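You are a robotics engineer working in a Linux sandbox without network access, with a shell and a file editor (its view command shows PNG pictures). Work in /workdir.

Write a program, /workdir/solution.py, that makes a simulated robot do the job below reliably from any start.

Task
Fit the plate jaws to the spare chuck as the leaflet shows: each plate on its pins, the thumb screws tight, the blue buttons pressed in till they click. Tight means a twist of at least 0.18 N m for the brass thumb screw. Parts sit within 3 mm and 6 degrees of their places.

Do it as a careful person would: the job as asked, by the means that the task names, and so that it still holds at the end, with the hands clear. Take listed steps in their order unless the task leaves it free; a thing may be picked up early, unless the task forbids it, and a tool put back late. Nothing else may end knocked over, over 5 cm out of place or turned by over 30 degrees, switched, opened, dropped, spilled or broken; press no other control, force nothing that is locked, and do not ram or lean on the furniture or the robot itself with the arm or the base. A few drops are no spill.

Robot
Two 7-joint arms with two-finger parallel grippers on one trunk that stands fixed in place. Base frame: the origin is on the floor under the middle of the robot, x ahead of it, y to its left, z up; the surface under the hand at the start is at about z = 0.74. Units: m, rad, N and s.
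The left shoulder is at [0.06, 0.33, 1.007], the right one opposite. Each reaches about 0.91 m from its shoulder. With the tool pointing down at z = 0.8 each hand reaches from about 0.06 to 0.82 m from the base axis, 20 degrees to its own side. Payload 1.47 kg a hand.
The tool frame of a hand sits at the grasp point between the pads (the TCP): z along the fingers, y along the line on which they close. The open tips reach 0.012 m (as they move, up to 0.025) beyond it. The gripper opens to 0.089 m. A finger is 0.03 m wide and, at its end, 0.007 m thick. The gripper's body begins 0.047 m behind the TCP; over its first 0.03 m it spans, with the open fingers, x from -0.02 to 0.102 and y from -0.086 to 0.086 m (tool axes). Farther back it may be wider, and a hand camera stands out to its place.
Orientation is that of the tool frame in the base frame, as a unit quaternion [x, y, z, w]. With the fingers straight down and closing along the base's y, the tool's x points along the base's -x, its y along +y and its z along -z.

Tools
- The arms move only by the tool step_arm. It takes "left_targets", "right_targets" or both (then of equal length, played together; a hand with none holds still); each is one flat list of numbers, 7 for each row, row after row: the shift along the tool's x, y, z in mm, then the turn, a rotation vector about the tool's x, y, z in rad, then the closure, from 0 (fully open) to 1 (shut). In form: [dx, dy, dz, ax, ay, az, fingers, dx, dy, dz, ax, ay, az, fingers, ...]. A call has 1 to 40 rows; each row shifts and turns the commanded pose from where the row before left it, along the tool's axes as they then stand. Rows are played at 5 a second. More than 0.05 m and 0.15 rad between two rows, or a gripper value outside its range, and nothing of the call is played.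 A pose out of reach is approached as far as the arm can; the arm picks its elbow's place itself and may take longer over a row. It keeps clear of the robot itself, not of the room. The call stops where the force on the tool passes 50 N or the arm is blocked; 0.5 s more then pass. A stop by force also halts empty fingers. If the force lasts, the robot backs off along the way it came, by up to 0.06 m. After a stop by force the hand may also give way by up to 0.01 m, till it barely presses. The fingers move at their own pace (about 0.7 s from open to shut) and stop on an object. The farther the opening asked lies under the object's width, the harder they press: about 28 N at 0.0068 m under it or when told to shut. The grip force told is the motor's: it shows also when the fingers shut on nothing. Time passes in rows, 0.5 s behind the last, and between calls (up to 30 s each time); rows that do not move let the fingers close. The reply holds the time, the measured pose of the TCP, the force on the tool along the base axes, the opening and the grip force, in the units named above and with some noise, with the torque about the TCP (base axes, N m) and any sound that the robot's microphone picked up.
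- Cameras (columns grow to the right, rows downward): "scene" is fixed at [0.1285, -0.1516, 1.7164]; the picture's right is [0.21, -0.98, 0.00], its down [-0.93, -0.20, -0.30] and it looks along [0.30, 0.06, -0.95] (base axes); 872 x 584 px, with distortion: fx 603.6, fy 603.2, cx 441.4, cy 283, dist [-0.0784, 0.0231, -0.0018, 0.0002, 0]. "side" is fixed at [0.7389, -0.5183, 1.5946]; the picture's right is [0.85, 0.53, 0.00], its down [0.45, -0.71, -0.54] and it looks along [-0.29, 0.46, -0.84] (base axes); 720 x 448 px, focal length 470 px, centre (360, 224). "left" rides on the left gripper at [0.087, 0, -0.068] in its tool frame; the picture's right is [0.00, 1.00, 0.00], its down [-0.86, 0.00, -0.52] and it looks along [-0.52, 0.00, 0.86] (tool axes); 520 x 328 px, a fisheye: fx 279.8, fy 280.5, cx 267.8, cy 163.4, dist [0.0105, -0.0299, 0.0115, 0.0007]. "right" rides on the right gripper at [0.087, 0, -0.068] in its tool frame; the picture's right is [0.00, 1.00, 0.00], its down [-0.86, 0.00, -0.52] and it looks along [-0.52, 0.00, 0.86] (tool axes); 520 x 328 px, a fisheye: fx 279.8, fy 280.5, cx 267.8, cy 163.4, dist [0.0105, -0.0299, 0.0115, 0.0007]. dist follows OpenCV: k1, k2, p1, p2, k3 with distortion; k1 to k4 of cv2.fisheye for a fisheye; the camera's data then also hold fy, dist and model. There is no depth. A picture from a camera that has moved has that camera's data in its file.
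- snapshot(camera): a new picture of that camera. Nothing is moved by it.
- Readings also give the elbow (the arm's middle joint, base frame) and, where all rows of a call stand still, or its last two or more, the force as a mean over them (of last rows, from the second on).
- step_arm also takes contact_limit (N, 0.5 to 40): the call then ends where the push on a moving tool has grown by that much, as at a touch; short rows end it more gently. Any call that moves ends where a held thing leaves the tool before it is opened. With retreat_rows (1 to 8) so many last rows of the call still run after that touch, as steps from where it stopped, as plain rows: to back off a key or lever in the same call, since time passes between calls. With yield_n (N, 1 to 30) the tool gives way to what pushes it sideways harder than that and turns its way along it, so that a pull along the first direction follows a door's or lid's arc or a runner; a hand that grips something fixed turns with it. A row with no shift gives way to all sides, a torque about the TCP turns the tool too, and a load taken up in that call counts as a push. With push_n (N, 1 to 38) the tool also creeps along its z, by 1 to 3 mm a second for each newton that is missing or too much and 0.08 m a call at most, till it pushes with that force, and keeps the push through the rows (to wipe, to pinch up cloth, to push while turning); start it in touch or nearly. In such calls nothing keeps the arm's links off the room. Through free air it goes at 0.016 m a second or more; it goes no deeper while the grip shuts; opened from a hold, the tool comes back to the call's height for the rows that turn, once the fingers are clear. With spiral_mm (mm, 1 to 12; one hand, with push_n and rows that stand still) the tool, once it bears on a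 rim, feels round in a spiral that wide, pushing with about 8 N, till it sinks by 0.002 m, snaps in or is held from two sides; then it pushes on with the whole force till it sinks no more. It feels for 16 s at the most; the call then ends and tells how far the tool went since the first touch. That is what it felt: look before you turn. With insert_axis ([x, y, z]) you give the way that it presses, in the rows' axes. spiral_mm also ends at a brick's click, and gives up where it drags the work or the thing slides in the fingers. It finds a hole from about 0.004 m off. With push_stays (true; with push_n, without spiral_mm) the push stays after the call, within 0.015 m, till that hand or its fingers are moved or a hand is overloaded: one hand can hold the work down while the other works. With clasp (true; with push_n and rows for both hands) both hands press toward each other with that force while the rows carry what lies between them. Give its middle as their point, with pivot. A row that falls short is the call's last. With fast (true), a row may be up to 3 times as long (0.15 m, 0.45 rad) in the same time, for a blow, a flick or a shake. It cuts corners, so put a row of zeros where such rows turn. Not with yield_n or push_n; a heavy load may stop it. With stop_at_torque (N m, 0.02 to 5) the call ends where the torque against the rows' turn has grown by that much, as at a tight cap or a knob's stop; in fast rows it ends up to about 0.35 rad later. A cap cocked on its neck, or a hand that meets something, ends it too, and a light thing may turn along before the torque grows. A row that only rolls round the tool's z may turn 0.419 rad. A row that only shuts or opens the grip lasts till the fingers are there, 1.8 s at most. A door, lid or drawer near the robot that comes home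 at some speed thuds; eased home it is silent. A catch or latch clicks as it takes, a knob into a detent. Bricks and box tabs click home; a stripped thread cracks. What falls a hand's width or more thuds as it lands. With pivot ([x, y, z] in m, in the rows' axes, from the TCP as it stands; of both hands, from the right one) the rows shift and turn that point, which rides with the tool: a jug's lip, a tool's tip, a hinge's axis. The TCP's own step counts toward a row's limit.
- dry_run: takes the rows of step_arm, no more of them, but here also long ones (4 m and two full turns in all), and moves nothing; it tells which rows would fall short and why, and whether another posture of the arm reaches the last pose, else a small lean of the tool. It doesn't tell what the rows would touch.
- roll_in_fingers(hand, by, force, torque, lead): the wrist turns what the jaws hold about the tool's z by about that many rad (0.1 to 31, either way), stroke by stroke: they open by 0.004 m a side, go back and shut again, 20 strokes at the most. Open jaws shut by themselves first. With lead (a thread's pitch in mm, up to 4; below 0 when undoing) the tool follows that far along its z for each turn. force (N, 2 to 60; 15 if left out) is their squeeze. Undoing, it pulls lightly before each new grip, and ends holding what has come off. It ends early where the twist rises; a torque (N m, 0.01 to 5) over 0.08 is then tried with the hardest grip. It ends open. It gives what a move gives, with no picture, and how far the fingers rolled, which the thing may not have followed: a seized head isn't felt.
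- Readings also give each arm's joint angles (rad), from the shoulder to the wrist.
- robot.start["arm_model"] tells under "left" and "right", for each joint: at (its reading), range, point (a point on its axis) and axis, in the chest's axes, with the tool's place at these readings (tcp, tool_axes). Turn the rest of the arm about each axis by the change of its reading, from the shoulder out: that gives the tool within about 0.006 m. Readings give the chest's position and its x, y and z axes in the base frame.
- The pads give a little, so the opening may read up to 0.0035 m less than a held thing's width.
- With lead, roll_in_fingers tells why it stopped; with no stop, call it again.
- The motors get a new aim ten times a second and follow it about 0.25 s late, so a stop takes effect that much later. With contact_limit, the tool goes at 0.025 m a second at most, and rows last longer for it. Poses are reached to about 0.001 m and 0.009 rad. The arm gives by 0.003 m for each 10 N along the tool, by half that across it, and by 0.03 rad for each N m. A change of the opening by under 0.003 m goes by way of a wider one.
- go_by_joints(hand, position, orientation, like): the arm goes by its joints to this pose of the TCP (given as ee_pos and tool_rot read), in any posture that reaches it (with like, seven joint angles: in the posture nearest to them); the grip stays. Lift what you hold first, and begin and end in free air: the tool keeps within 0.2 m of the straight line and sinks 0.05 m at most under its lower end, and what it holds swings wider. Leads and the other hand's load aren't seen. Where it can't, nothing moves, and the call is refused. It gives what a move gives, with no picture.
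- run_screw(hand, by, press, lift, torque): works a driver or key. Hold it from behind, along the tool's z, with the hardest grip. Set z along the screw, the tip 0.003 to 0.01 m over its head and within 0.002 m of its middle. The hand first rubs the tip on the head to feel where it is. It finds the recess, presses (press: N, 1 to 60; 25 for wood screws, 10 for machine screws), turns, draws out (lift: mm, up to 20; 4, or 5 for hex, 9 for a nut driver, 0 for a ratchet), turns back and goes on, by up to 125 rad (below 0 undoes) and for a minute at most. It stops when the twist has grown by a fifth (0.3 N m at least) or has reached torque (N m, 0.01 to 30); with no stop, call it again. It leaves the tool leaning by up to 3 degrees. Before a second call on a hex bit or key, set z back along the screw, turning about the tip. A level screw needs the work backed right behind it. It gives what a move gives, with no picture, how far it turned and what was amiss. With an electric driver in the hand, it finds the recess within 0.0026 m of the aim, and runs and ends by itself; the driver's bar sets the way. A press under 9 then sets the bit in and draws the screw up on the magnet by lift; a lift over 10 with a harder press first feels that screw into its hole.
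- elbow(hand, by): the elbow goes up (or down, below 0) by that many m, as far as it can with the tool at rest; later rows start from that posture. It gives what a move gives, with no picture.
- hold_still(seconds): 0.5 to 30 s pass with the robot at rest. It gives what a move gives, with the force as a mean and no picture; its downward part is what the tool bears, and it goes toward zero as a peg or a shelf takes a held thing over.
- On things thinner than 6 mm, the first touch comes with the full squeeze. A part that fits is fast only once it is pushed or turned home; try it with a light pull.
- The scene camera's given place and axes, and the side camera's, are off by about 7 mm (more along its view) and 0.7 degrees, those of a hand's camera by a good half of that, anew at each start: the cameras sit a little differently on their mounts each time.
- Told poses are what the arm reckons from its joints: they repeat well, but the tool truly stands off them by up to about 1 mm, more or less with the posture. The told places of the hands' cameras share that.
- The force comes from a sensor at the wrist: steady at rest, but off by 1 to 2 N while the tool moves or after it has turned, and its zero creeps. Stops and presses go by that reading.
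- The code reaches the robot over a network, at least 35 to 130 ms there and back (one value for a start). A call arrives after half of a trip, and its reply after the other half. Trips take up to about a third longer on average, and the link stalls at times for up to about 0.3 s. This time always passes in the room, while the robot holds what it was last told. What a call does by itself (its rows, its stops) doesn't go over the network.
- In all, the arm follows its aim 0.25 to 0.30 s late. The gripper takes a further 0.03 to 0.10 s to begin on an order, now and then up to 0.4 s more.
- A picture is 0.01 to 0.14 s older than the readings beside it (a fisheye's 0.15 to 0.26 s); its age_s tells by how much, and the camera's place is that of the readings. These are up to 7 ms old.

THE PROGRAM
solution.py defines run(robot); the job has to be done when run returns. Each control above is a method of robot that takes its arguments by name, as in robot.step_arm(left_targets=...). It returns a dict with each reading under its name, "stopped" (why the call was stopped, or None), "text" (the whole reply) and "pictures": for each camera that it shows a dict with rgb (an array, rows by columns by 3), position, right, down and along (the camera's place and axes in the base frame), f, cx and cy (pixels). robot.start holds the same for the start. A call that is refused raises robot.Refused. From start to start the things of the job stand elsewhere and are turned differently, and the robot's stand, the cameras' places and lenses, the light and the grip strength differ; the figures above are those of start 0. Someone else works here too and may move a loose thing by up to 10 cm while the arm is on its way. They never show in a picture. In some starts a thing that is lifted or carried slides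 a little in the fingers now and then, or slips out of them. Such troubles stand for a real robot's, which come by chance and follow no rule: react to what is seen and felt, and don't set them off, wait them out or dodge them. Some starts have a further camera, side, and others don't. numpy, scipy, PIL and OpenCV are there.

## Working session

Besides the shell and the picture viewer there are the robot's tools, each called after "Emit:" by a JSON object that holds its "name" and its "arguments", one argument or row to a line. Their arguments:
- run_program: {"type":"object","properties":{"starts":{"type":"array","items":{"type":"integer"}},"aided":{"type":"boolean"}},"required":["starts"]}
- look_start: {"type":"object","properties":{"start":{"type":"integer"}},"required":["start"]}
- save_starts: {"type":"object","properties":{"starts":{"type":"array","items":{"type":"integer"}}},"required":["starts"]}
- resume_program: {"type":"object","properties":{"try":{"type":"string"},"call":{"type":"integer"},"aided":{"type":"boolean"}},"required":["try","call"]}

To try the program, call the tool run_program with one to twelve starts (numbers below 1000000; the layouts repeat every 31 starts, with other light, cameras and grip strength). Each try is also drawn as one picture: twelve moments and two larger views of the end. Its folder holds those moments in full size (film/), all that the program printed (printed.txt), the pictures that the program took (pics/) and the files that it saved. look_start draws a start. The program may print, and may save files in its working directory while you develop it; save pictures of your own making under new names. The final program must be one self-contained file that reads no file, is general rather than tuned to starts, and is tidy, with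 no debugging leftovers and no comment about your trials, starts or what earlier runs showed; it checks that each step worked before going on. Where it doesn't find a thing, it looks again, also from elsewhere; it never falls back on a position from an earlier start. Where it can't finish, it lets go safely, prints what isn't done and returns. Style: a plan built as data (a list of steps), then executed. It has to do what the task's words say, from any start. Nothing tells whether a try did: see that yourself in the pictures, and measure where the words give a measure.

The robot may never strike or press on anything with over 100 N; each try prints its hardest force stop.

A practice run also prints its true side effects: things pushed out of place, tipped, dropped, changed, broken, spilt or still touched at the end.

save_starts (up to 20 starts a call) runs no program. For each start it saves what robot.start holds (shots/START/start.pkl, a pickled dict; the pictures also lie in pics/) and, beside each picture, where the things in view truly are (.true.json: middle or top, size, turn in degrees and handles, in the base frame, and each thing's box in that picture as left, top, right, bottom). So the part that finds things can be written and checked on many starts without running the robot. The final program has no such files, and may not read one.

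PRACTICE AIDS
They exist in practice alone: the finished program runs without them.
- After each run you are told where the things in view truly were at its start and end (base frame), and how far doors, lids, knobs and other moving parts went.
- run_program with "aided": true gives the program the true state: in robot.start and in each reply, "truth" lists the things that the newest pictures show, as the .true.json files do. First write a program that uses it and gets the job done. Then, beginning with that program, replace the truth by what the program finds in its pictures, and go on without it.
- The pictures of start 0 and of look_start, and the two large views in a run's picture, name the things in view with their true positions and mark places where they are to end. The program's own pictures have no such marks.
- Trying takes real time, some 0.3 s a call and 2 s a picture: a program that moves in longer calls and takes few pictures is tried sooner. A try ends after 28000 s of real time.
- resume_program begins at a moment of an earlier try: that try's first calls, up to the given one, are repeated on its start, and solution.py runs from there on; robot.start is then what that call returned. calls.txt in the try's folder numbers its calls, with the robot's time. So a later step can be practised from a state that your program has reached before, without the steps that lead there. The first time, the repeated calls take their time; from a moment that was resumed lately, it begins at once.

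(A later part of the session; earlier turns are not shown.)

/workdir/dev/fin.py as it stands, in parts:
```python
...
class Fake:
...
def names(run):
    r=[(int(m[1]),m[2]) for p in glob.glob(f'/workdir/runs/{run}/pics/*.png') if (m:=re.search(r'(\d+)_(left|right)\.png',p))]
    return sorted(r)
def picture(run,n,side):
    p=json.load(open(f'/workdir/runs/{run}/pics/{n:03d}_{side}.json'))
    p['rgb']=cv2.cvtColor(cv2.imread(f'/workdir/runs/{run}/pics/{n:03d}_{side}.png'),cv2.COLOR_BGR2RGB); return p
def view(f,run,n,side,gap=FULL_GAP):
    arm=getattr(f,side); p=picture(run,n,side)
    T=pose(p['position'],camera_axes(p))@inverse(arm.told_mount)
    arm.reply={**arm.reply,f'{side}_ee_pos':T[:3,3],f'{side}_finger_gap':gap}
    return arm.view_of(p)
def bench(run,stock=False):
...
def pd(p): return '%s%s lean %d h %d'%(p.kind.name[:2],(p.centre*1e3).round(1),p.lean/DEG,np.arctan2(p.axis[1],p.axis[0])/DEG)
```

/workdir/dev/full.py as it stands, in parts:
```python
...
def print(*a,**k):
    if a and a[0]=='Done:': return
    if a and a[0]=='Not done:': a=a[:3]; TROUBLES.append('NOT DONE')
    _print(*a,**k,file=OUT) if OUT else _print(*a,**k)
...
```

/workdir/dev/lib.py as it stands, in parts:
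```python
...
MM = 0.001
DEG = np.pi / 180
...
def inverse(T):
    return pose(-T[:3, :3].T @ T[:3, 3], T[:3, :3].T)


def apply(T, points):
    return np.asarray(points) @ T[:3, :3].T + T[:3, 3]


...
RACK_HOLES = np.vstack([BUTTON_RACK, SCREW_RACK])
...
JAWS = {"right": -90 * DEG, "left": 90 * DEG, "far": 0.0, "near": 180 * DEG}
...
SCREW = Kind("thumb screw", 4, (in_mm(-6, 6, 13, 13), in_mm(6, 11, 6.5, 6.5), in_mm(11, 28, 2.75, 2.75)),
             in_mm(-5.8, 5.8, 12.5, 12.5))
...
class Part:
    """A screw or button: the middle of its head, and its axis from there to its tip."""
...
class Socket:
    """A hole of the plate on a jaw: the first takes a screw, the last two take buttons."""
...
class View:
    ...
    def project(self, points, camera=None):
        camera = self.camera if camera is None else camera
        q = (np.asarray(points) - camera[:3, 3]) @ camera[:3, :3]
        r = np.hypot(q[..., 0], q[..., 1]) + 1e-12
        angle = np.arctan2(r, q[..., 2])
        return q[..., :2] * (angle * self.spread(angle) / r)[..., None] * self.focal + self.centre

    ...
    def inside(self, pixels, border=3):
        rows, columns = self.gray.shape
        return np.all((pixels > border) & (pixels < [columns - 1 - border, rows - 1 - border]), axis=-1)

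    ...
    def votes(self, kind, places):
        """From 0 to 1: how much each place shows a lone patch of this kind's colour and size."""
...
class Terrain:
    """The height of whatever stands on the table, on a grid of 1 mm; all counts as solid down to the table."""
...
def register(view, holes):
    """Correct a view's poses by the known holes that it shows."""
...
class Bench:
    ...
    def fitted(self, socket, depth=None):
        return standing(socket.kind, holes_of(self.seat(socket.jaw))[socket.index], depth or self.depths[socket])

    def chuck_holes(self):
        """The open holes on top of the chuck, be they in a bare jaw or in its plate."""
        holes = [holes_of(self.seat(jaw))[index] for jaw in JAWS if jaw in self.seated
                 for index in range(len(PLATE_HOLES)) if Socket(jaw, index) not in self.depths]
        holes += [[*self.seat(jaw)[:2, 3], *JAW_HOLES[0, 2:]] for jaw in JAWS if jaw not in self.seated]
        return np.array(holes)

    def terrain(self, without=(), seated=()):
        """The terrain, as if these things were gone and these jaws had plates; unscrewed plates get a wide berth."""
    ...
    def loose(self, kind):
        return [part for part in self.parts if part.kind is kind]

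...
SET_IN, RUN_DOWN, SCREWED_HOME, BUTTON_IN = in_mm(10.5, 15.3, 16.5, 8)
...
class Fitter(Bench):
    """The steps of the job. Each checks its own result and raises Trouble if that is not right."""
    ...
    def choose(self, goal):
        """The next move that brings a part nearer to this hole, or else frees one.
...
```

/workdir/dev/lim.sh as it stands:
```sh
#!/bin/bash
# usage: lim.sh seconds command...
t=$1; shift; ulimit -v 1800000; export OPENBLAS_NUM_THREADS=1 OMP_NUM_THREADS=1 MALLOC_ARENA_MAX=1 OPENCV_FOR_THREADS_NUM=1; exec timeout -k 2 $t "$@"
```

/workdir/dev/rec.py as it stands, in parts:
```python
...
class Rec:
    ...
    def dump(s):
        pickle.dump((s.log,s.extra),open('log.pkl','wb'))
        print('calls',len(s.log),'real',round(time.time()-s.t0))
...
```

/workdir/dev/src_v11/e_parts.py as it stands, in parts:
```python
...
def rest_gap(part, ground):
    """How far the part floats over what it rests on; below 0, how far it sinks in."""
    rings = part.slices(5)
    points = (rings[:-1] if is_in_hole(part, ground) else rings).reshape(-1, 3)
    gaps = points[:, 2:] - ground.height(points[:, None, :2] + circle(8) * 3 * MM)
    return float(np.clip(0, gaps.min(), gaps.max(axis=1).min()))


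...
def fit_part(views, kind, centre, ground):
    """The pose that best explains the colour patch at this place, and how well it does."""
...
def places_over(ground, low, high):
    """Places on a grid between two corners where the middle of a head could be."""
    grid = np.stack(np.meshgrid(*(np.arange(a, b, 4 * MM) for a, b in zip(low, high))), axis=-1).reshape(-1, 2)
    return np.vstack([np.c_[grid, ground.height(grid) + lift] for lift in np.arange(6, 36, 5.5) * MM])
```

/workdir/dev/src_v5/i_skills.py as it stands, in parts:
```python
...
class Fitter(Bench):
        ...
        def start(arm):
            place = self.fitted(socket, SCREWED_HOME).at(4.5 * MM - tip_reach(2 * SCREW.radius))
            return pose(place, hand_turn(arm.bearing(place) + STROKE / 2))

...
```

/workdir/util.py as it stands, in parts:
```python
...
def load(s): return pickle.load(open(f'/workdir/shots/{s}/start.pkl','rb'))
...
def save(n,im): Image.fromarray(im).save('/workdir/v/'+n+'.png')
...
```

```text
Done: set button 2 into the right plate
Done: set button 1 into the left plate
Done: press button 1 of the left plate till it clicks
Done: set button 2 into the left plate
Done: set button 1 into the near plate
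Done: set button 2 into the near plate
Done: look the work over
Done: take the hands clear

start 1042: the program ran to its end; ended at 1237 s after 609 calls; force stops 0; side effects: none; picture: runs/052_start1042/film.png
truly, at the start (base frame, m): aluminium jaw plate middle [0.423, 0.223, 0.765], turned -90.0 degrees; aluminium jaw plate middle [0.571, 0.223, 0.765], turned -90.0 degrees; aluminium jaw plate middle [0.423, 0.13, 0.765], turned -90.0 degrees; aluminium jaw plate middle [0.571, 0.13, 0.765], turned -90.0 degrees; brass thumb screw middle [0.715, -0.223, 0.757], turned 4.0 degrees; brass thumb screw middle [0.528, -0.319, 0.757], turned -77.0 degrees; brass thumb screw middle [0.469, -0.114, 0.769], turned -115.0 degrees; brass thumb screw middle [0.614, -0.026, 0.769], turned 136.0 degrees; blue rubber button middle [0.367, -0.308, 0.753], turned -90.0 degrees; blue rubber button middle [0.349, -0.193, 0.765], turned -11.0 degrees; blue rubber button middle [0.37, -0.025, 0.765], turned -40.0 degrees; blue rubber button middle [0.473, -0.318, 0.753], turned 81.0 degrees; blue rubber button middle [0.636, -0.174, 0.765], turned 179.0 degrees; blue rubber button middle [0.437, -0.254, 0.77], turned -90.0 degrees; blue rubber button middle [0.357, 0.044, 0.765], turned -107.0 degrees; blue rubber button middle [0.322, -0.267, 0.753], turned -13.0 degrees
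truly, at the end (base frame, m): aluminium jaw plate middle [0.418, -0.012, 0.817], turned 178.0 degrees; aluminium jaw plate middle [0.552, -0.016, 0.817], turned -1.0 degrees; aluminium jaw plate middle [0.483, -0.081, 0.817], turned -92.0 degrees; aluminium jaw plate middle [0.487, 0.053, 0.817], turned 88.0 degrees; brass thumb screw middle [0.483, -0.068, 0.822], turned 57.0 degrees; brass thumb screw middle [0.431, -0.013, 0.822], turned 3.0 degrees; brass thumb screw middle [0.539, -0.016, 0.822], turned -165.0 degrees; brass thumb screw middle [0.487, 0.04, 0.822], turned 154.0 degrees; blue rubber button middle [0.409, -0.048, 0.827], turned -135.0 degrees; blue rubber button middle [0.452, 0.062, 0.827], turned 4.0 degrees; blue rubber button middle [0.561, 0.02, 0.827], turned -115.0 degrees; blue rubber button middle [0.559, -0.052, 0.827], turned -3.0 degrees; blue rubber button middle [0.447, -0.088, 0.827], turned 149.0 degrees; blue rubber button middle [0.519, -0.09, 0.827], turned -89.0 degrees; blue rubber button middle [0.524, 0.059, 0.827], turned -62.0 degrees; blue rubber button middle [0.412, 0.024, 0.827], turned 77.0 degrees
Done: find the board
Done: find the plates, screws and buttons
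Done: stand awkward screws and buttons in the racks
Done: set a plate on the pins of the right jaw
Done: set a plate on the pins of the left jaw
Done: set a plate on the pins of the far jaw
Done: set a plate on the pins of the near jaw
Done: set a thumb screw into the right plate
Done: set a thumb screw into the left plate
Done: set a thumb screw into the far plate
Done: set a thumb screw into the near plate
Done: run down the thumb screw of the right plate
Done: run down the thumb screw of the left plate
Done: run down the thumb screw of the far plate
Done: run down the thumb screw of the near plate
Done: tighten the thumb screw of the right plate
Done: tighten the thumb screw of the left plate
Done: tighten the thumb screw of the far plate
Done: tighten the thumb screw of the near plate
Done: set button 1 into the far plate
Done: set button 2 into the far plate
Done: press button 2 of the far plate till it clicks
Done: set button 1 into the right plate
Done: set button 2 into the right plate
Done: set button 1 into the left plate
Done: press button 1 of the left plate till it clicks
Done: set button 2 into the left plate
Done: set button 1 into the near plate
Done: press button 1 of the near plate till it clicks
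Done: set button 2 into the near plate
Done: look the work over
Done: take the hands clear

start 1043: the program ran to its end; ended at 1068 s after 559 calls; force stops 0; side effects: none; picture: runs/052_start1043/film.png
truly, at the start (base frame, m): aluminium jaw plate middle [0.373, 0.273, 0.765], turned -90.0 degrees; aluminium jaw plate middle [0.521, 0.273, 0.765], turned -90.0 degrees; aluminium jaw plate middle [0.373, 0.18, 0.765], turned -90.0 degrees; aluminium jaw plate middle [0.521, 0.18, 0.765], turned -90.0 degrees; brass thumb screw middle [0.572, -0.035, 0.761], turned 140.0 degrees; brass thumb screw middle [0.638, -0.209, 0.757], turned 25.0 degrees; brass thumb screw middle [0.317, 0.121, 0.769], turned -124.0 degrees; brass thumb screw middle [0.489, -0.061, 0.769], turned -115.0 degrees; blue rubber button middle [0.335, -0.003, 0.765], turned -76.0 degrees; blue rubber button middle [0.44, -0.259, 0.749], turned -22.0 degrees; blue rubber button middle [0.276, -0.247, 0.753], turned 59.0 degrees; blue rubber button middle [0.278, -0.12, 0.753], turned 79.0 degrees; blue rubber button middle [0.587, -0.112, 0.765], turned 79.0 degrees; blue rubber button middle [0.275, -0.2, 0.753], turned -130.0 degrees; blue rubber button middle [0.566, 0.069, 0.765], turned 68.0 degrees; blue rubber button middle [0.276, 0.045, 0.749], turned -91.0 degrees
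truly, at the end (base frame, m): aluminium jaw plate middle [0.503, 0.033, 0.817], turned -2.0 degrees; aluminium jaw plate middle [0.368, 0.038, 0.817], turned 177.0 degrees; aluminium jaw plate middle [0.433, -0.032, 0.817], turned -93.0 degrees; aluminium jaw plate middle [0.438, 0.103, 0.817], turned 87.0 degrees; brass thumb screw middle [0.489, 0.033, 0.822], turned -179.0 degrees; brass thumb screw middle [0.381, 0.038, 0.822], turned 36.0 degrees; brass thumb screw middle [0.438, 0.09, 0.822], turned 128.0 degrees; brass thumb screw middle [0.433, -0.018, 0.822], turned -159.0 degrees; blue rubber button middle [0.469, -0.041, 0.827], turned -108.0 degrees; blue rubber button middle [0.397, -0.038, 0.827], turned -13.0 degrees; blue rubber button middle [0.359, 0.003, 0.827], turned 88.0 degrees; blue rubber button middle [0.474, 0.108, 0.827], turned 109.0 degrees; blue rubber button middle [0.512, 0.069, 0.827], turned 124.0 degrees; blue rubber button middle [0.363, 0.075, 0.827], turned -145.0 degrees; blue rubber button middle [0.509, -0.003, 0.827], turned 128.0 degrees; blue rubber button middle [0.402, 0.112, 0.827], turned -86.0 degrees
Done: find the board
Done: find the plates, screws and buttons
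Done: stand awkward screws and buttons in the racks
Done: set a plate on the pins of the right jaw
Done: set a plate on the pins of the left jaw
Done: set a plate on the pins of the far jaw
Done: set a plate on the pins of the near jaw
Done: set a thumb screw into the right plate
Done: set a thumb screw into the left plate
Done: set a thumb screw into the far plate
Done: set a thumb screw into the near plate
Done: run down the thumb screw of the right plate
Done: run down the thumb screw of the left plate
Done: run down the thumb screw of the far plate
Done: run down the thumb screw of the near plate
Done: tighten the thumb screw of the right plate
Done: tighten the thumb screw of the left plate
Done: tighten the thumb screw of the far plate
Done: tighten the thumb screw of the near plate
Done: set button 1 into the far plate
Done: set button 2 into the far plate
Done: press button 2 of the far plate till it clicks
Done: set button 1 into the right plate
Done: press button 1 of the right plate till it clicks
Done: set button 2 into the right plate
Done: set button 1 into the left plate
Done: set button 2 into the left plate
Done: set button 1 into the near plate
Done: press button 1 of the near plate till it clicks
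Done: set button 2 into the near plate
Done: press button 2 of the near plate till it clicks
Done: look the work over
Done: take the hands clear

start 1044: the program ran to its end; ended at 1115 s after 567 calls; force stops 0; side effects: none; picture: runs/052_start1044/film.png
truly, at the start (base frame, m): aluminium jaw plate middle [0.373, 0.272, 0.765], turned -90.0 degrees; aluminium jaw plate middle [0.521, 0.272, 0.765], turned -90.0 degrees; aluminium jaw plate middle [0.373, 0.179, 0.765], turned -90.0 degrees; aluminium jaw plate middle [0.521, 0.179, 0.765], turned -90.0 degrees; brass thumb screw middle [0.284, 0.106, 0.757], turned -151.0 degrees; brass thumb screw middle [0.49, -0.266, 0.757], turned -98.0 degrees; brass thumb screw middle [0.372, -0.061, 0.769], turned 23.0 degrees; brass thumb screw middle [0.569, -0.001, 0.769], turned -142.0 degrees; blue rubber button middle [0.435, -0.067, 0.765], turned 73.0 degrees; blue rubber button middle [0.53, -0.231, 0.765], turned 152.0 degrees; blue rubber button middle [0.555, -0.046, 0.765], turned -165.0 degrees; blue rubber button middle [0.273, -0.071, 0.753], turned 157.0 degrees; blue rubber button middle [0.321, -0.059, 0.761], turned 2.0 degrees; blue rubber button middle [0.301, -0.03, 0.765], turned 49.0 degrees; blue rubber button middle [0.546, 0.121, 0.765], turned 16.0 degrees; blue rubber button middle [0.586, -0.086, 0.765], turned 81.0 degrees
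truly, at the end (base frame, m): aluminium jaw plate middle [0.368, 0.038, 0.817], turned 177.0 degrees; aluminium jaw plate middle [0.502, 0.031, 0.817], turned -3.0 degrees; aluminium jaw plate middle [0.432, -0.033, 0.817], turned -93.0 degrees; aluminium jaw plate middle [0.438, 0.101, 0.817], turned 87.0 degrees; brass thumb screw middle [0.438, 0.088, 0.822], turned 159.0 degrees; brass thumb screw middle [0.381, 0.037, 0.822], turned 176.0 degrees; brass thumb screw middle [0.489, 0.032, 0.822], turned -14.0 degrees; brass thumb screw middle [0.432, -0.02, 0.822], turned -133.0 degrees; blue rubber button middle [0.402, 0.11, 0.827], turned 1.0 degrees; blue rubber button middle [0.362, 0.074, 0.827], turned 111.0 degrees; blue rubber button middle [0.508, -0.005, 0.827], turned 180.0 degrees; blue rubber button middle [0.474, 0.107, 0.827], turned 172.0 degrees; blue rubber button middle [0.467, -0.042, 0.827], turned 139.0 degrees; blue rubber button middle [0.395, -0.038, 0.827], turned 49.0 degrees; blue rubber button middle [0.512, 0.066, 0.827], turned 16.0 degrees; blue rubber button middle [0.359, 0.002, 0.827], turned 34.0 degrees
Done: find the board
Done: find the plates, screws and buttons
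Done: stand awkward screws and buttons in the racks
Done: set a plate on the pins of the right jaw
Done: set a plate on the pins of the left jaw
Done: set a plate on the pins of the far jaw
Done: set a plate on the pins of the near jaw
Done: set a thumb screw into the right plate
Done: set a thumb screw into the left plate
Done: set a thumb screw into the far plate
Done: set a thumb screw into the near plate
Done: run down the thumb screw of the right plate
Done: run down the thumb screw of the left plate
Done: run down the thumb screw of the far plate
Done: run down the thumb screw of the near plate
Done: tighten the thumb screw of the right plate
Done: tighten the thumb screw of the left plate
Done: tighten the thumb screw of the far plate
Done: tighten the thumb screw of the near plate
Done: set button 1 into the far plate
Done: set button 2 into the far plate
Done: set button 1 into the right plate
Done: press button 1 of the right plate till it clicks
Done: set button 2 into the right plate
Done: set button 1 into the left plate
Done: press button 1 of the left plate till it clicks
Done: set button 2 into the left plate
Done: set button 1 into the near plate
Done: set button 2 into the near plate
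Done: look the work over
Done: take the hands clear

start 1045: the program ran to its end; ended at 2321 s after 1225 calls; force stops 0; side effects: none; picture: runs/052_start1045/film.png
truly, at the start (base frame, m): aluminium jaw plate middle [0.323, 0.123, 0.765], turned -90.0 degrees; aluminium jaw plate middle [0.471, 0.123, 0.765], turned -90.0 degrees; aluminium jaw plate middle [0.323, 0.03, 0.765], turned -90.0 degrees; aluminium jaw plate middle [0.471, 0.03, 0.765], turned -90.0 degrees; brass thumb screw middle [0.539, -0.245, 0.769], turned 169.0 degrees; brass thumb screw middle [0.542, -0.143, 0.774], turned 136.0 degrees; brass thumb screw middle [0.388, -0.223, 0.769], turned -110.0 degrees; brass thumb screw middle [0.463, -0.388, 0.769], turned -137.0 degrees; blue rubber button middle [0.48, -0.085, 0.765], turned 91.0 degrees; blue rubber button middle [0.337, -0.25, 0.77], turned 106.0 degrees; blue rubber button middle [0.272, -0.163, 0.765], turned -9.0 degrees; blue rubber button middle [0.251, -0.21, 0.765], turned -144.0 degrees; blue rubber button middle [0.492, -0.047, 0.765], turned -13.0 degrees; blue rubber button middle [0.23, -0.305, 0.753], turned -102.0 degrees; blue rubber button middle [0.536, -0.353, 0.765], turned -80.0 degrees; blue rubber button middle [0.296, -0.049, 0.765], turned -90.0 degrees
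truly, at the end (base frame, m): aluminium jaw plate middle [0.317, -0.116, 0.817], turned -180.0 degrees; aluminium jaw plate middle [0.453, -0.115, 0.817], turned 0.0 degrees; aluminium jaw plate middle [0.386, -0.183, 0.817], turned -90.0 degrees; aluminium jaw plate middle [0.385, -0.048, 0.817], turned 90.0 degrees; brass thumb screw middle [0.385, -0.061, 0.828], turned -141.0 degrees; brass thumb screw middle [0.385, -0.169, 0.828], turned 155.0 degrees; brass thumb screw middle [0.407, -0.102, 0.809], turned 2.0 degrees; brass thumb screw middle [0.439, -0.115, 0.828], turned -46.0 degrees; blue rubber button middle [0.337, -0.354, 0.77], turned 47.0 degrees; blue rubber button middle [0.337, -0.25, 0.77], turned 106.0 degrees; blue rubber button middle [0.272, -0.163, 0.765], turned -9.0 degrees; blue rubber button middle [0.251, -0.21, 0.765], turned -144.0 degrees; blue rubber button middle [0.471, -0.257, 0.783], turned 2.0 degrees; blue rubber button middle [0.23, -0.305, 0.753], turned -102.0 degrees; blue rubber button middle [0.503, -0.334, 0.779], turned -79.0 degrees; blue rubber button middle [0.285, -0.354, 0.77], turned -134.0 degrees
 has slipped out of the fingers
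set a plate on the pins of the far jaw: the plate is no longer where it was
set a plate on the pins of the far jaw: the near plate had to come off again to make room
Done: set a plate on the pins of the far jaw
Done: set a plate on the pins of the near jaw
set a thumb screw into the far plate: the thumb screw does not show where it should be
set a thumb screw into the far plate: the thumb screw does not show where it should be
set a thumb screw into the far plate: the thumb screw does not show where it should be
set a thumb screw into the far plate: the thumb screw does not show where it should be
Done: set a thumb screw into the far plate
set a thumb screw into the near plate: a thumb screw had to be rolled out of a tight place
set a thumb screw into the near plate: the thumb screw does not show where it should be
set a thumb screw into the near plate: the thumb screw does not show where it should be
set a thumb screw into the near plate: a thumb screw had to be rolled out of a tight place
set a thumb screw into the near plate: no thumb screw is to be seen
set a thumb screw into the near plate: the thumb screw does not show where it should be
set a thumb screw into the near plate: the thumb screw does not show where it should be
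set a thumb screw into the near plate: the thumb screw does not show where it should be
Not done:
  set a thumb screw into the near plate
  run down the thumb screw of the right plate
  run down the thumb screw of the left plate
  run down the thumb screw of the far plate
  run down the thumb screw of the near plate
  tighten the thumb screw of the right plate
  tighten the thumb screw of the left plate
  tighten the thumb screw of the far plate
  tighten the thumb screw of the near plate
  set button 1 into the far plate
  press button 1 of the far plate till it clicks
  set button 2 into the far plate
  press button 2 of the far plate till it clicks
  set button 1 into the right plate
  press button 1 of the right plate till it clicks
  set button 2 into the right plate
  press button 2 of the right plate till it clicks
  set button 1 into the left plate
  press button 1 of the left plate till it clicks
  set button 2 into the left plate
  press button 2 of the left plate till it clicks
  set button 1 into the near plate
  press button 1 of the near plate till it clicks
  set button 2 into the near plate
  press button 2 of the near plate till it clicks
  look the work over
  take the hands clear

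start 1046: the program ran to its end; ended at 940 s after 468 calls; force stops 0; side effects: none; picture: runs/052_start1046/film.png
truly, at the start (base frame, m): aluminium jaw plate middle [0.323, 0.273, 0.765], turned -90.0 degrees; aluminium jaw plate middle [0.471, 0.273, 0.765], turned -90.0 degrees; aluminium jaw plate middle [0.323, 0.18, 0.765], turned -90.0 degrees; aluminium jaw plate middle [0.471, 0.18, 0.765], turned -90.0 degrees; brass thumb screw middle [0.414, -0.072, 0.769], turned -58.0 degrees; brass thumb screw middle [0.23, 0.011, 0.757], turned 88.0 degrees; brass thumb screw middle [0.533, -0.125, 0.769], turned 147.0 degrees; brass thumb screw middle [0.383, -0.233, 0.769], turned 96.0 degrees; blue rubber button middle [0.481, 0.098, 0.765], turned 88.0 degrees; blue rubber button middle [0.226, -0.179, 0.753], turned -91.0 degrees; blue rubber button middle [0.47, -0.237, 0.765], turned 35.0 degrees; blue rubber button middle [0.506, -0.002, 0.765], turned -64.0 degrees; blue rubber button middle [0.247, -0.121, 0.765], turned 0.0 degrees; blue rubber button middle [0.278, -0.043, 0.765], turned 7.0 degrees; blue rubber button middle [0.58, -0.202, 0.753], turned 70.0 degrees; blue rubber button middle [0.32, -0.063, 0.765], turned -100.0 degrees
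truly, at the end (base frame, m): aluminium jaw plate middle [0.318, 0.035, 0.817], turned 179.0 degrees; aluminium jaw plate middle [0.453, 0.031, 0.817], turned -2.0 degrees; aluminium jaw plate middle [0.388, 0.101, 0.817], turned 88.0 degrees; aluminium jaw plate middle [0.383, -0.034, 0.817], turned -92.0 degrees; brass thumb screw middle [0.383, -0.021, 0.822], turned -139.0 degrees; brass thumb screw middle [0.387, 0.087, 0.822], turned 46.0 degrees; brass thumb screw middle [0.439, 0.031, 0.822], turned 155.0 degrees; brass thumb screw middle [0.331, 0.035, 0.822], turned 104.0 degrees; blue rubber button middle [0.462, 0.067, 0.827], turned 88.0 degrees; blue rubber button middle [0.352, 0.11, 0.827], turned -91.0 degrees; blue rubber button middle [0.311, 0.072, 0.827], turned 35.0 degrees; blue rubber button middle [0.459, -0.005, 0.827], turned -79.0 degrees; blue rubber button middle [0.424, 0.107, 0.827], turned 165.0 degrees; blue rubber button middle [0.419, -0.043, 0.827], turned -38.0 degrees; blue rubber button middle [0.309, 0.0, 0.827], turned 130.0 degrees; blue rubber button middle [0.347, -0.04, 0.827], turned -100.0 degrees
Done: find the board
Done: find the plates, screws and buttons
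Done: stand awkward screws and buttons in the racks
Done: set a plate on the pins of the right jaw
Done: set a plate on the pins of the left jaw
Done: set a plate on the pins of the far jaw
Done: set a plate on the pins of the near jaw
Done: set a thumb screw into the right plate
Done: set a thumb screw into the left plate
Done: set a thumb screw into the far plate
Done: set a thumb screw into the near plate
Done: run down the thumb screw of the right plate
Done: run down the thumb screw of the left plate
Done: run down the thumb screw of the far plate
Done: run down the thumb screw of the near plate
Done: tighten the thumb screw of the right plate
Done: tighten the thumb screw of the left plate
Done: tighten the thumb screw of the far plate
Done: tighten the thumb screw of the near plate
Done: set button 1 into the far plate
Done: set button 2 into the far plate
Done: set button 1 into the right plate
Done: set button 2 into the right plate
Done: set button 1 into the left plate
Done: set button 2 into the left plate
Done: set button 1 into the near plate
Done: set button 2 into the near plate
Done: press button 2 of the near plate till it clicks
Done: look the work over
Done: take the hands clear

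start 1047: the program ran to its end; ended at 1173 s after 580 calls; force stops 0; side effects: none; picture: runs/052_start1047/film.png
truly, at the start (base frame, m): aluminium jaw plate middle [0.373, 0.223, 0.765], turned -90.0 degrees; aluminium jaw plate middle [0.521, 0.223, 0.765], turned -90.0 degrees; aluminium jaw plate middle [0.373, 0.13, 0.765], turned -90.0 degrees; aluminium jaw plate middle [0.521, 0.13, 0.765], turned -90.0 degrees; brass thumb screw middle [0.453, -0.117, 0.769], turned -156.0 degrees; brass thumb screw middle [0.574, 0.042, 0.769], turned -92.0 degrees; brass thumb screw middle [0.291, -0.241, 0.757], turned -1.0 degrees; brass thumb screw middle [0.509, -0.273, 0.769], turned 49.0 degrees; blue rubber button middle [0.548, -0.03, 0.765], turned -39.0 degrees; blue rubber button middle [0.559, -0.118, 0.765], turned 115.0 degrees; blue rubber button middle [0.328, -0.09, 0.765], turned -159.0 degrees; blue rubber button middle [0.281, -0.28, 0.753], turned -108.0 degrees; blue rubber button middle [0.273, -0.167, 0.749], turned -128.0 degrees; blue rubber button middle [0.365, -0.29, 0.765], turned 163.0 degrees; blue rubber button middle [0.303, -0.019, 0.765], turned 137.0 degrees; blue rubber button middle [0.586, -0.275, 0.765], turned 55.0 degrees
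truly, at the end (base frame, m): aluminium jaw plate middle [0.502, -0.018, 0.817], turned -2.0 degrees; aluminium jaw plate middle [0.367, -0.013, 0.817], turned 178.0 degrees; aluminium jaw plate middle [0.437, 0.052, 0.817], turned 88.0 degrees; aluminium jaw plate middle [0.431, -0.083, 0.817], turned -92.0 degrees; brass thumb screw middle [0.436, 0.038, 0.822], turned -144.0 degrees; brass thumb screw middle [0.432, -0.069, 0.822], turned -102.0 degrees; brass thumb screw middle [0.38, -0.013, 0.822], turned 22.0 degrees; brass thumb screw middle [0.488, -0.018, 0.822], turned -42.0 degrees; blue rubber button middle [0.508, -0.055, 0.827], turned -53.0 degrees; blue rubber button middle [0.511, 0.017, 0.827], turned 70.0 degrees; blue rubber button middle [0.395, -0.089, 0.827], turned -174.0 degrees; blue rubber button middle [0.358, -0.049, 0.827], turned -64.0 degrees; blue rubber button middle [0.401, 0.061, 0.827], turned -67.0 degrees; blue rubber button middle [0.36, 0.023, 0.827], turned -32.0 degrees; blue rubber button middle [0.473, 0.058, 0.827], turned 137.0 degrees; blue rubber button middle [0.467, -0.092, 0.827], turned 74.0 degrees
Done: find the board
Done: find the plates, screws and buttons
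stand awkward screws and buttons in the racks: the right arm was stopped in row 7 (right hand): the held thing left the tool; the commanded pose is now the measured one
Done: stand awkward screws and buttons in the racks
Done: set a plate on the pins of the right jaw
Done: set a plate on the pins of the left jaw
Done: set a plate on the pins of the far jaw
Done: set a plate on the pins of the near jaw
Done: set a thumb screw into the right plate
Done: set a thumb screw into the left plate
Done: set a thumb screw into the far plate
Done: set a thumb screw into the near plate
Done: run down the thumb screw of the right plate
Done: run down the thumb screw of the left plate
Done: run down the thumb screw of the far plate
Done: run down the thumb screw of the near plate
Done: tighten the thumb screw of the right plate
Done: tighten the thumb screw of the left plate
Done: tighten the thumb screw of the far plate
Done: tighten the thumb screw of the near plate
Done: set button 1 into the far plate
Done: press button 1 of the far plate till it clicks
Done: set button 2 into the far plate
Done: set button 1 into the right plate
Done: set button 2 into the right plate
Done: set button 1 into the left plate
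Done: set button 2 into the left plate
Done: set button 1 into the near plate
Done: set button 2 into the near plate
Done: look the work over
Done: take the hands clear
```

```bash
cd /workdir; grep -v "^  " runs/052_start1045/printed.txt | head -24 | cut -c1-130; cd dev; cat > t72.py <<'E'
from fin import *
run='052_start1036'
f,views=bench(run,True)
print([pd(p) for p in f.loose(SCREW)])
pickle.dump((f.right.board,f.right.mount,f.right.wood,f.left.board,f.left.mount,f.left.wood,f.ground.heights),open('s1036.pkl','wb'))
P=apply(inverse(f.right.board),[0.294,-0.07,0.761]); print(P*1e3)
N=names(run)[-42:]; ims=[]
for n,s in N:
    w=view(f,run,n,s); px=w.project(P)
    if w.inside(px[None])[0]:
        i=cv2.copyMakeBorder(picture(run,n,s)['rgb'],50,50,50,50,0); x,y=np.int32(px); i=cv2.resize(i[y:y+100,x:x+100],(160,160))
        cv2.putText(i,f'{n}{s[0]}',(3,14),0,0.5,(255,0,0),1); ims.append(i)
ims=ims[-24:]
while len(ims)%8: ims.append(ims[0]*0)
r='052_start1045'; M=names(r)
row=np.hstack([cv2.resize(picture(r,*x)['rgb'],(320,202)) for x in M[-12:][::3]])
save('a',np.vstack([np.hstack(ims[j:j+8]) for j in range(0,len(ims),8)]+[row]))
E
./lim.sh 120 python t72.py; sed -n '/^def find_parts/,$p;' ../src/e_parts.py | head -60
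```

```text
Done: find the board
Done: find the plates, screws and buttons
Done: stand awkward screws and buttons in the racks
Done: set a plate on the pins of the right jaw
Done: set a plate on the pins of the left jaw
Done: set a plate on the pins of the far jaw
Done: set a plate on the pins of the near jaw
Done: set a thumb screw into the right plate
Done: set a thumb screw into the left plate
set a thumb screw into the far plate: the thing has slipped out of the fingers
set a plate on the pins of the far jaw: the plate is no longer where it was
set a plate on the pins of the far jaw: the near plate had to come off again to make room
Done: set a plate on the pins of the far jaw
Done: set a plate on the pins of the near jaw
set a thumb screw into the far plate: the thumb screw does not show where it should be
set a thumb screw into the far plate: the thumb screw does not show where it should be
set a thumb screw into the far plate: the thumb screw does not show where it should be
set a thumb screw into the far plate: the thumb screw does not show where it should be
Done: set a thumb screw into the far plate
set a thumb screw into the near plate: a thumb screw had to be rolled out of a tight place
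set a thumb screw into the near plate: the thumb screw does not show where it should be
set a thumb screw into the near plate: the thumb screw does not show where it should be
set a thumb screw into the near plate: a thumb screw had to be rolled out of a tight place
set a thumb screw into the near plate: no thumb screw is to be seen
['th[-137.8  -90.2   39.4] lean 0 h -180', 'th[  37.2 -101.    40. ] lean 0 h -180', 'th[  60.5 -220.2   45.2] lean 0 h -180', 'th[-153.9  -12.2   27.3] lean 0 h -180']
[-89.33 -54.88  20.57]
def find_parts(views, kind, ground, places, known):
    """The parts of this kind, other than the known ones, that two or more views show near these places."""
    def explain(part):
        for view, row in zip(views, votes):
            sight = part.centre - view.eye
            row[np.linalg.norm(np.cross(unit(places - view.eye), sight), axis=1) < kind.radius + 4 * MM] = 0

    votes = np.array([view.votes(kind, places) for view in views])
    keep = votes.sum(axis=0) > 0.9
    votes, places, found = votes[:, keep], places[keep], []
    for part in known:
        explain(part)
    while votes.size and votes.sum(axis=0).max() > 0.9:
        best = votes.sum(axis=0).argmax()
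        rough = Part(kind, places[best], -UP)
        voters = [view for view, vote in zip(views, votes[:, best]) if vote > 0.25]
        dazzled = [view for view in showing(views, rough, ground)
                   if view not in voters and sample(view.gray, view.project(rough.centre[None]))[0] > 205]
        part, share = fit_part(voters + dazzled, kind, rough.centre, ground) if len(voters) > 1 else (rough, 0)
        good = share + 0.25 * np.sort(votes[:, best])[-3:].mean() > 0.62 and abs(rest_gap(part, ground)) < 8 * MM
        votes[:, np.linalg.norm(places - rough.centre, axis=1) < 12 * MM] = 0
        if good and all(np.linalg.norm(part.centre - other.centre) > 15 * MM for other in known + found):
            part.axis = next((axis for axis in (UP, -UP) if angle_between(part.axis, axis) < 4 * DEG), part.axis)
            found.append(part)
            explain(part)
    return found


def places_over(ground, low, high):
    """Places on a grid between two corners where the middle of a head could be."""
    grid = np.stack(np.meshgrid(*(np.arange(a, b, 4 * MM) for a, b in zip(low, high))), axis=-1).reshape(-1, 2)
    return np.vstack([np.c_[grid, ground.height(grid) + lift] for lift in np.arange(6, 36, 5.5) * MM])
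```

View /workdir/v/a.png

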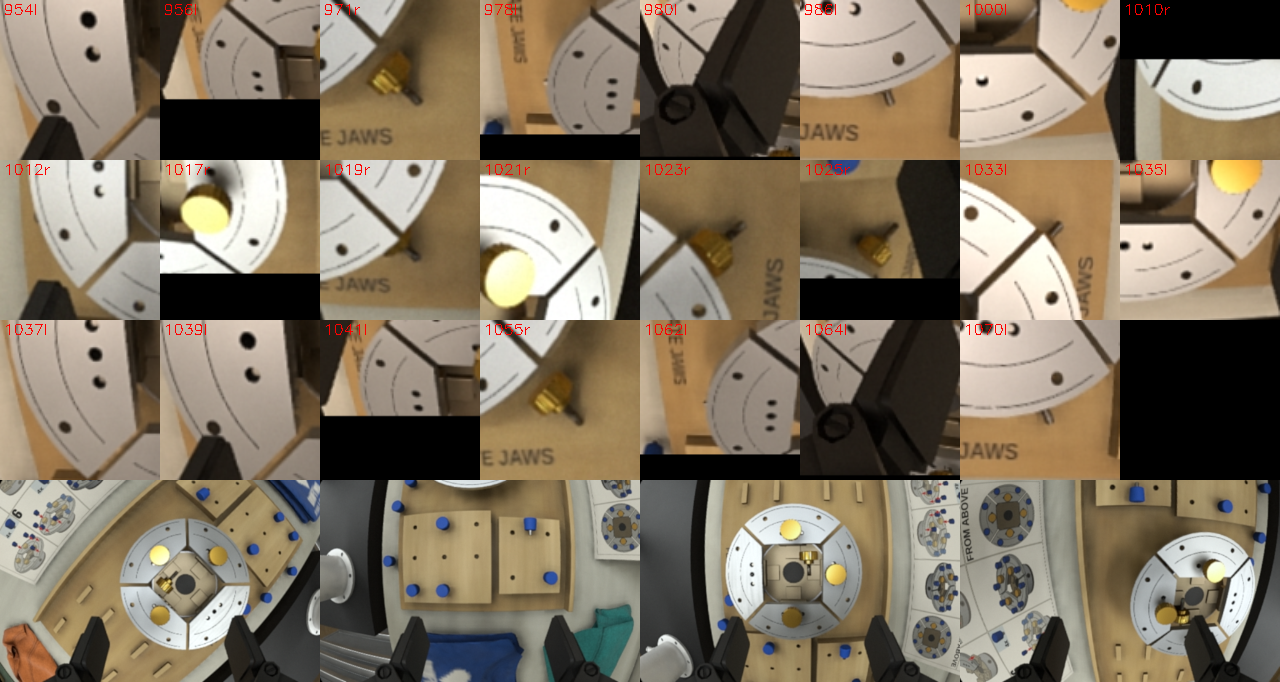

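```bash
cd /workdir/dev; sed -n '/^def rest_gap/,/^$/p' ../src/e_parts.py; cat > t73.py <<'E'
from fin import *
run='052_start1036'
f=Fitter(Fake(pickle.load(open('/workdir/shots/13/start.pkl','rb'))))
f.right.board,f.right.mount,f.right.wood,f.left.board,f.left.mount,f.left.wood,h=pickle.load(open('s1036.pkl','rb'))
f.ground=Terrain(h); f.calibrated=True; f.seated=set(JAWS); f.depths={Socket(j,0):SET_IN for j in ('right','left','far')}
P=np.array([-89.3,-54.9,26])*MM
for lo,hi in ((1008,1029),(1000,1041),(1030,1060)):
    vs=[view(f,run,*x) for x in names(run) if lo<=x[0]<=hi][-15:]
    for w in vs: register(w,np.vstack([RACK_HOLES,f.chuck_holes()]))
    g=f.terrain(); pl=places_over(g,P[:2]-0.012,P[:2]+0.012); pl=pl[pl[:,2]<0.05]
    v=np.array([w.votes(SCREW,pl) for w in vs]); b=v.sum(0).argmax(); print(lo,hi,pl[b]*1e3,v[:,b])
    voters=[w for w,x in zip(vs,v[:,b]) if x>0.25]
    if len(voters)>1:
        p,s=fit_part(voters,SCREW,pl[b],g); print(' fit',pd(p),round(s,2),round(rest_gap(p,g)*1e3,1))
E
./lim.sh 100 python t73.py
```

```text
def rest_gap(part, ground):
    """How far the part floats over what it rests on; below 0, how far it sinks in."""
    rings = part.slices(5)
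    points = (rings[:-1] if is_in_hole(part, ground) else rings).reshape(-1, 3)
    gaps = points[:, 2:] - ground.height(points[:, None, :2] + circle(8) * 3 * MM)
    return float(np.clip(0, gaps.min(), gaps.max(axis=1).min()))

1008 1029 [-85.3 -54.9  29. ] [0.   0.   0.   0.   0.22 0.   0.77 0.82]
 fit th[-84.9 -49.6  23.2] lean 98 h -134 0.6 -72.4
1000 1041 [-85.3 -54.9  29. ] [0.   0.   0.   0.   0.   0.22 0.   0.77 0.82 0.   0.   0.   0.   0.   0.  ]
 fit th[-84.9 -49.6  23.2] lean 98 h -134 0.6 -72.4
1030 1060 [-85.3 -54.9  34.5] [0.   0.   0.   0.   0.   0.   0.   0.   0.   0.82 0.   0.  ]
```

```bash
cd /workdir/dev; cat >> t73.py <<'E'
f.parts=[]
for c,lean,hd in (((-84.9,-49.6,23.2),98,-134),((-84,-49,24.5),110,-134),((-86,-50,24.5),114,-130)):
    ax=np.array([np.sin(lean*DEG)*np.cos(hd*DEG),np.sin(lean*DEG)*np.sin(hd*DEG),-np.cos(lean*DEG)])
    for l in (lean,180-lean):
        ax[2]=-np.cos(l*DEG); p=Part(SCREW,np.array(c)*MM,ax.copy()); f.parts=[p]
        try:
            m=f.choose(f.fitted(Socket('near',0),SET_IN)); print(pd(p),'->',round(m.risk,1),pd(m.target),m.arm.side,m.width)
        except Trouble as e: print(pd(p),e)
E
./lim.sh 150 python t73.py | tail -6
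```

```text
th[-84.9 -49.6  23.2] lean 98 h -134 -> 31.2 th[  89.  -227.    40.9] lean 180 h 0 left 0.0055
th[-84.9 -49.6  23.2] lean 82 h -134 no thumb screw can be gripped where it lies
th[-84.  -49.   24.5] lean 110 h -134 -> 27.0 th[  89.  -232.    47.9] lean 90 h 90 left 0.0055
th[-84.  -49.   24.5] lean 70 h -134 no thumb screw can be gripped where it lies
th[-86.  -50.   24.5] lean 114 h -130 -> 26.9 th[  89.  -232.    47.9] lean 90 h 90 left 0.0055
th[-86.  -50.   24.5] lean 66 h -130 no thumb screw can be gripped where it lies
```

```bash
cd /workdir; md5sum solution.py dev/final_v11.py runs/052_start1047/solution.py runs/051_start1024/solution.py | cut -c1-60; grep -c -E "slipped|left the tool" runs/05[12]_start*/printed.txt | grep -v ":0"; echo met; grep -c "met something" runs/05[12]_start*/printed.txt | grep -v ":0"; echo notdone; grep -l "Not done" runs/05[12]_start*/printed.txt; grep -n -E "open\(|pickle|truth|imwrite" solution.py | grep -v is_open; python - <<'E'
import cv2,glob,numpy as np
L=[]
for s in range(1036,1048):
    i=cv2.imread(sorted(glob.glob(f'runs/052_start{s}/film/*.png'))[-1]); i=cv2.resize(i,(340,228),interpolation=cv2.INTER_AREA)
    cv2.putText(i,str(s),(5,18),0,0.6,(0,255,255),2); L.append(i)
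cv2.imwrite('v/ends052.png',np.vstack([np.hstack(L[k:k+4]) for k in (0,4,8)]))
E
```

```text
688c78c67a939d79758aa59c4eccf268  solution.py
688c78c67a939d79758aa59c4eccf268  dev/final_v11.py
688c78c67a939d79758aa59c4eccf268  runs/052_start1047/solutio
688c78c67a939d79758aa59c4eccf268  runs/051_start1024/solutio
runs/051_start1024/printed.txt:1
runs/051_start1028/printed.txt:1
runs/051_start1029/printed.txt:1
runs/051_start1030/printed.txt:2
runs/051_start1033/printed.txt:2
runs/052_start1045/printed.txt:1
runs/052_start1047/printed.txt:1
met
runs/052_start1036/printed.txt:1
notdone
runs/052_start1036/printed.txt
runs/052_start1045/printed.txt
```

View /workdir/v/ends052.png

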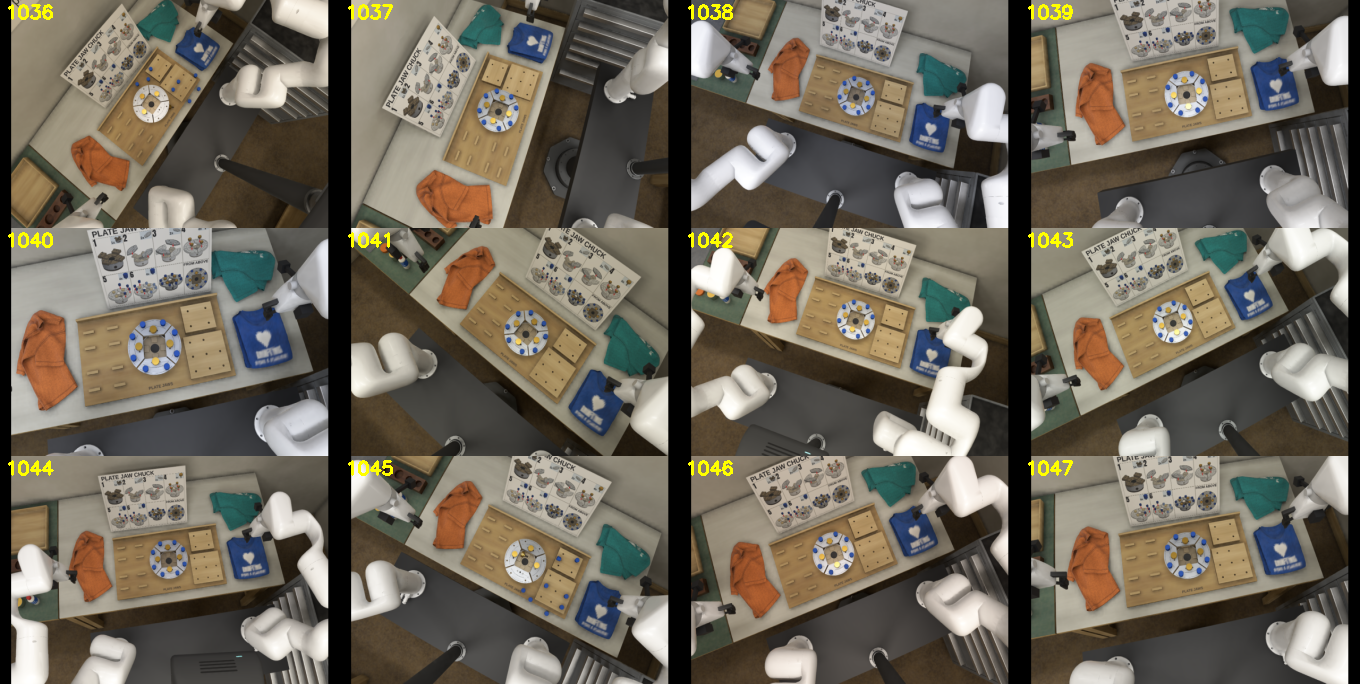

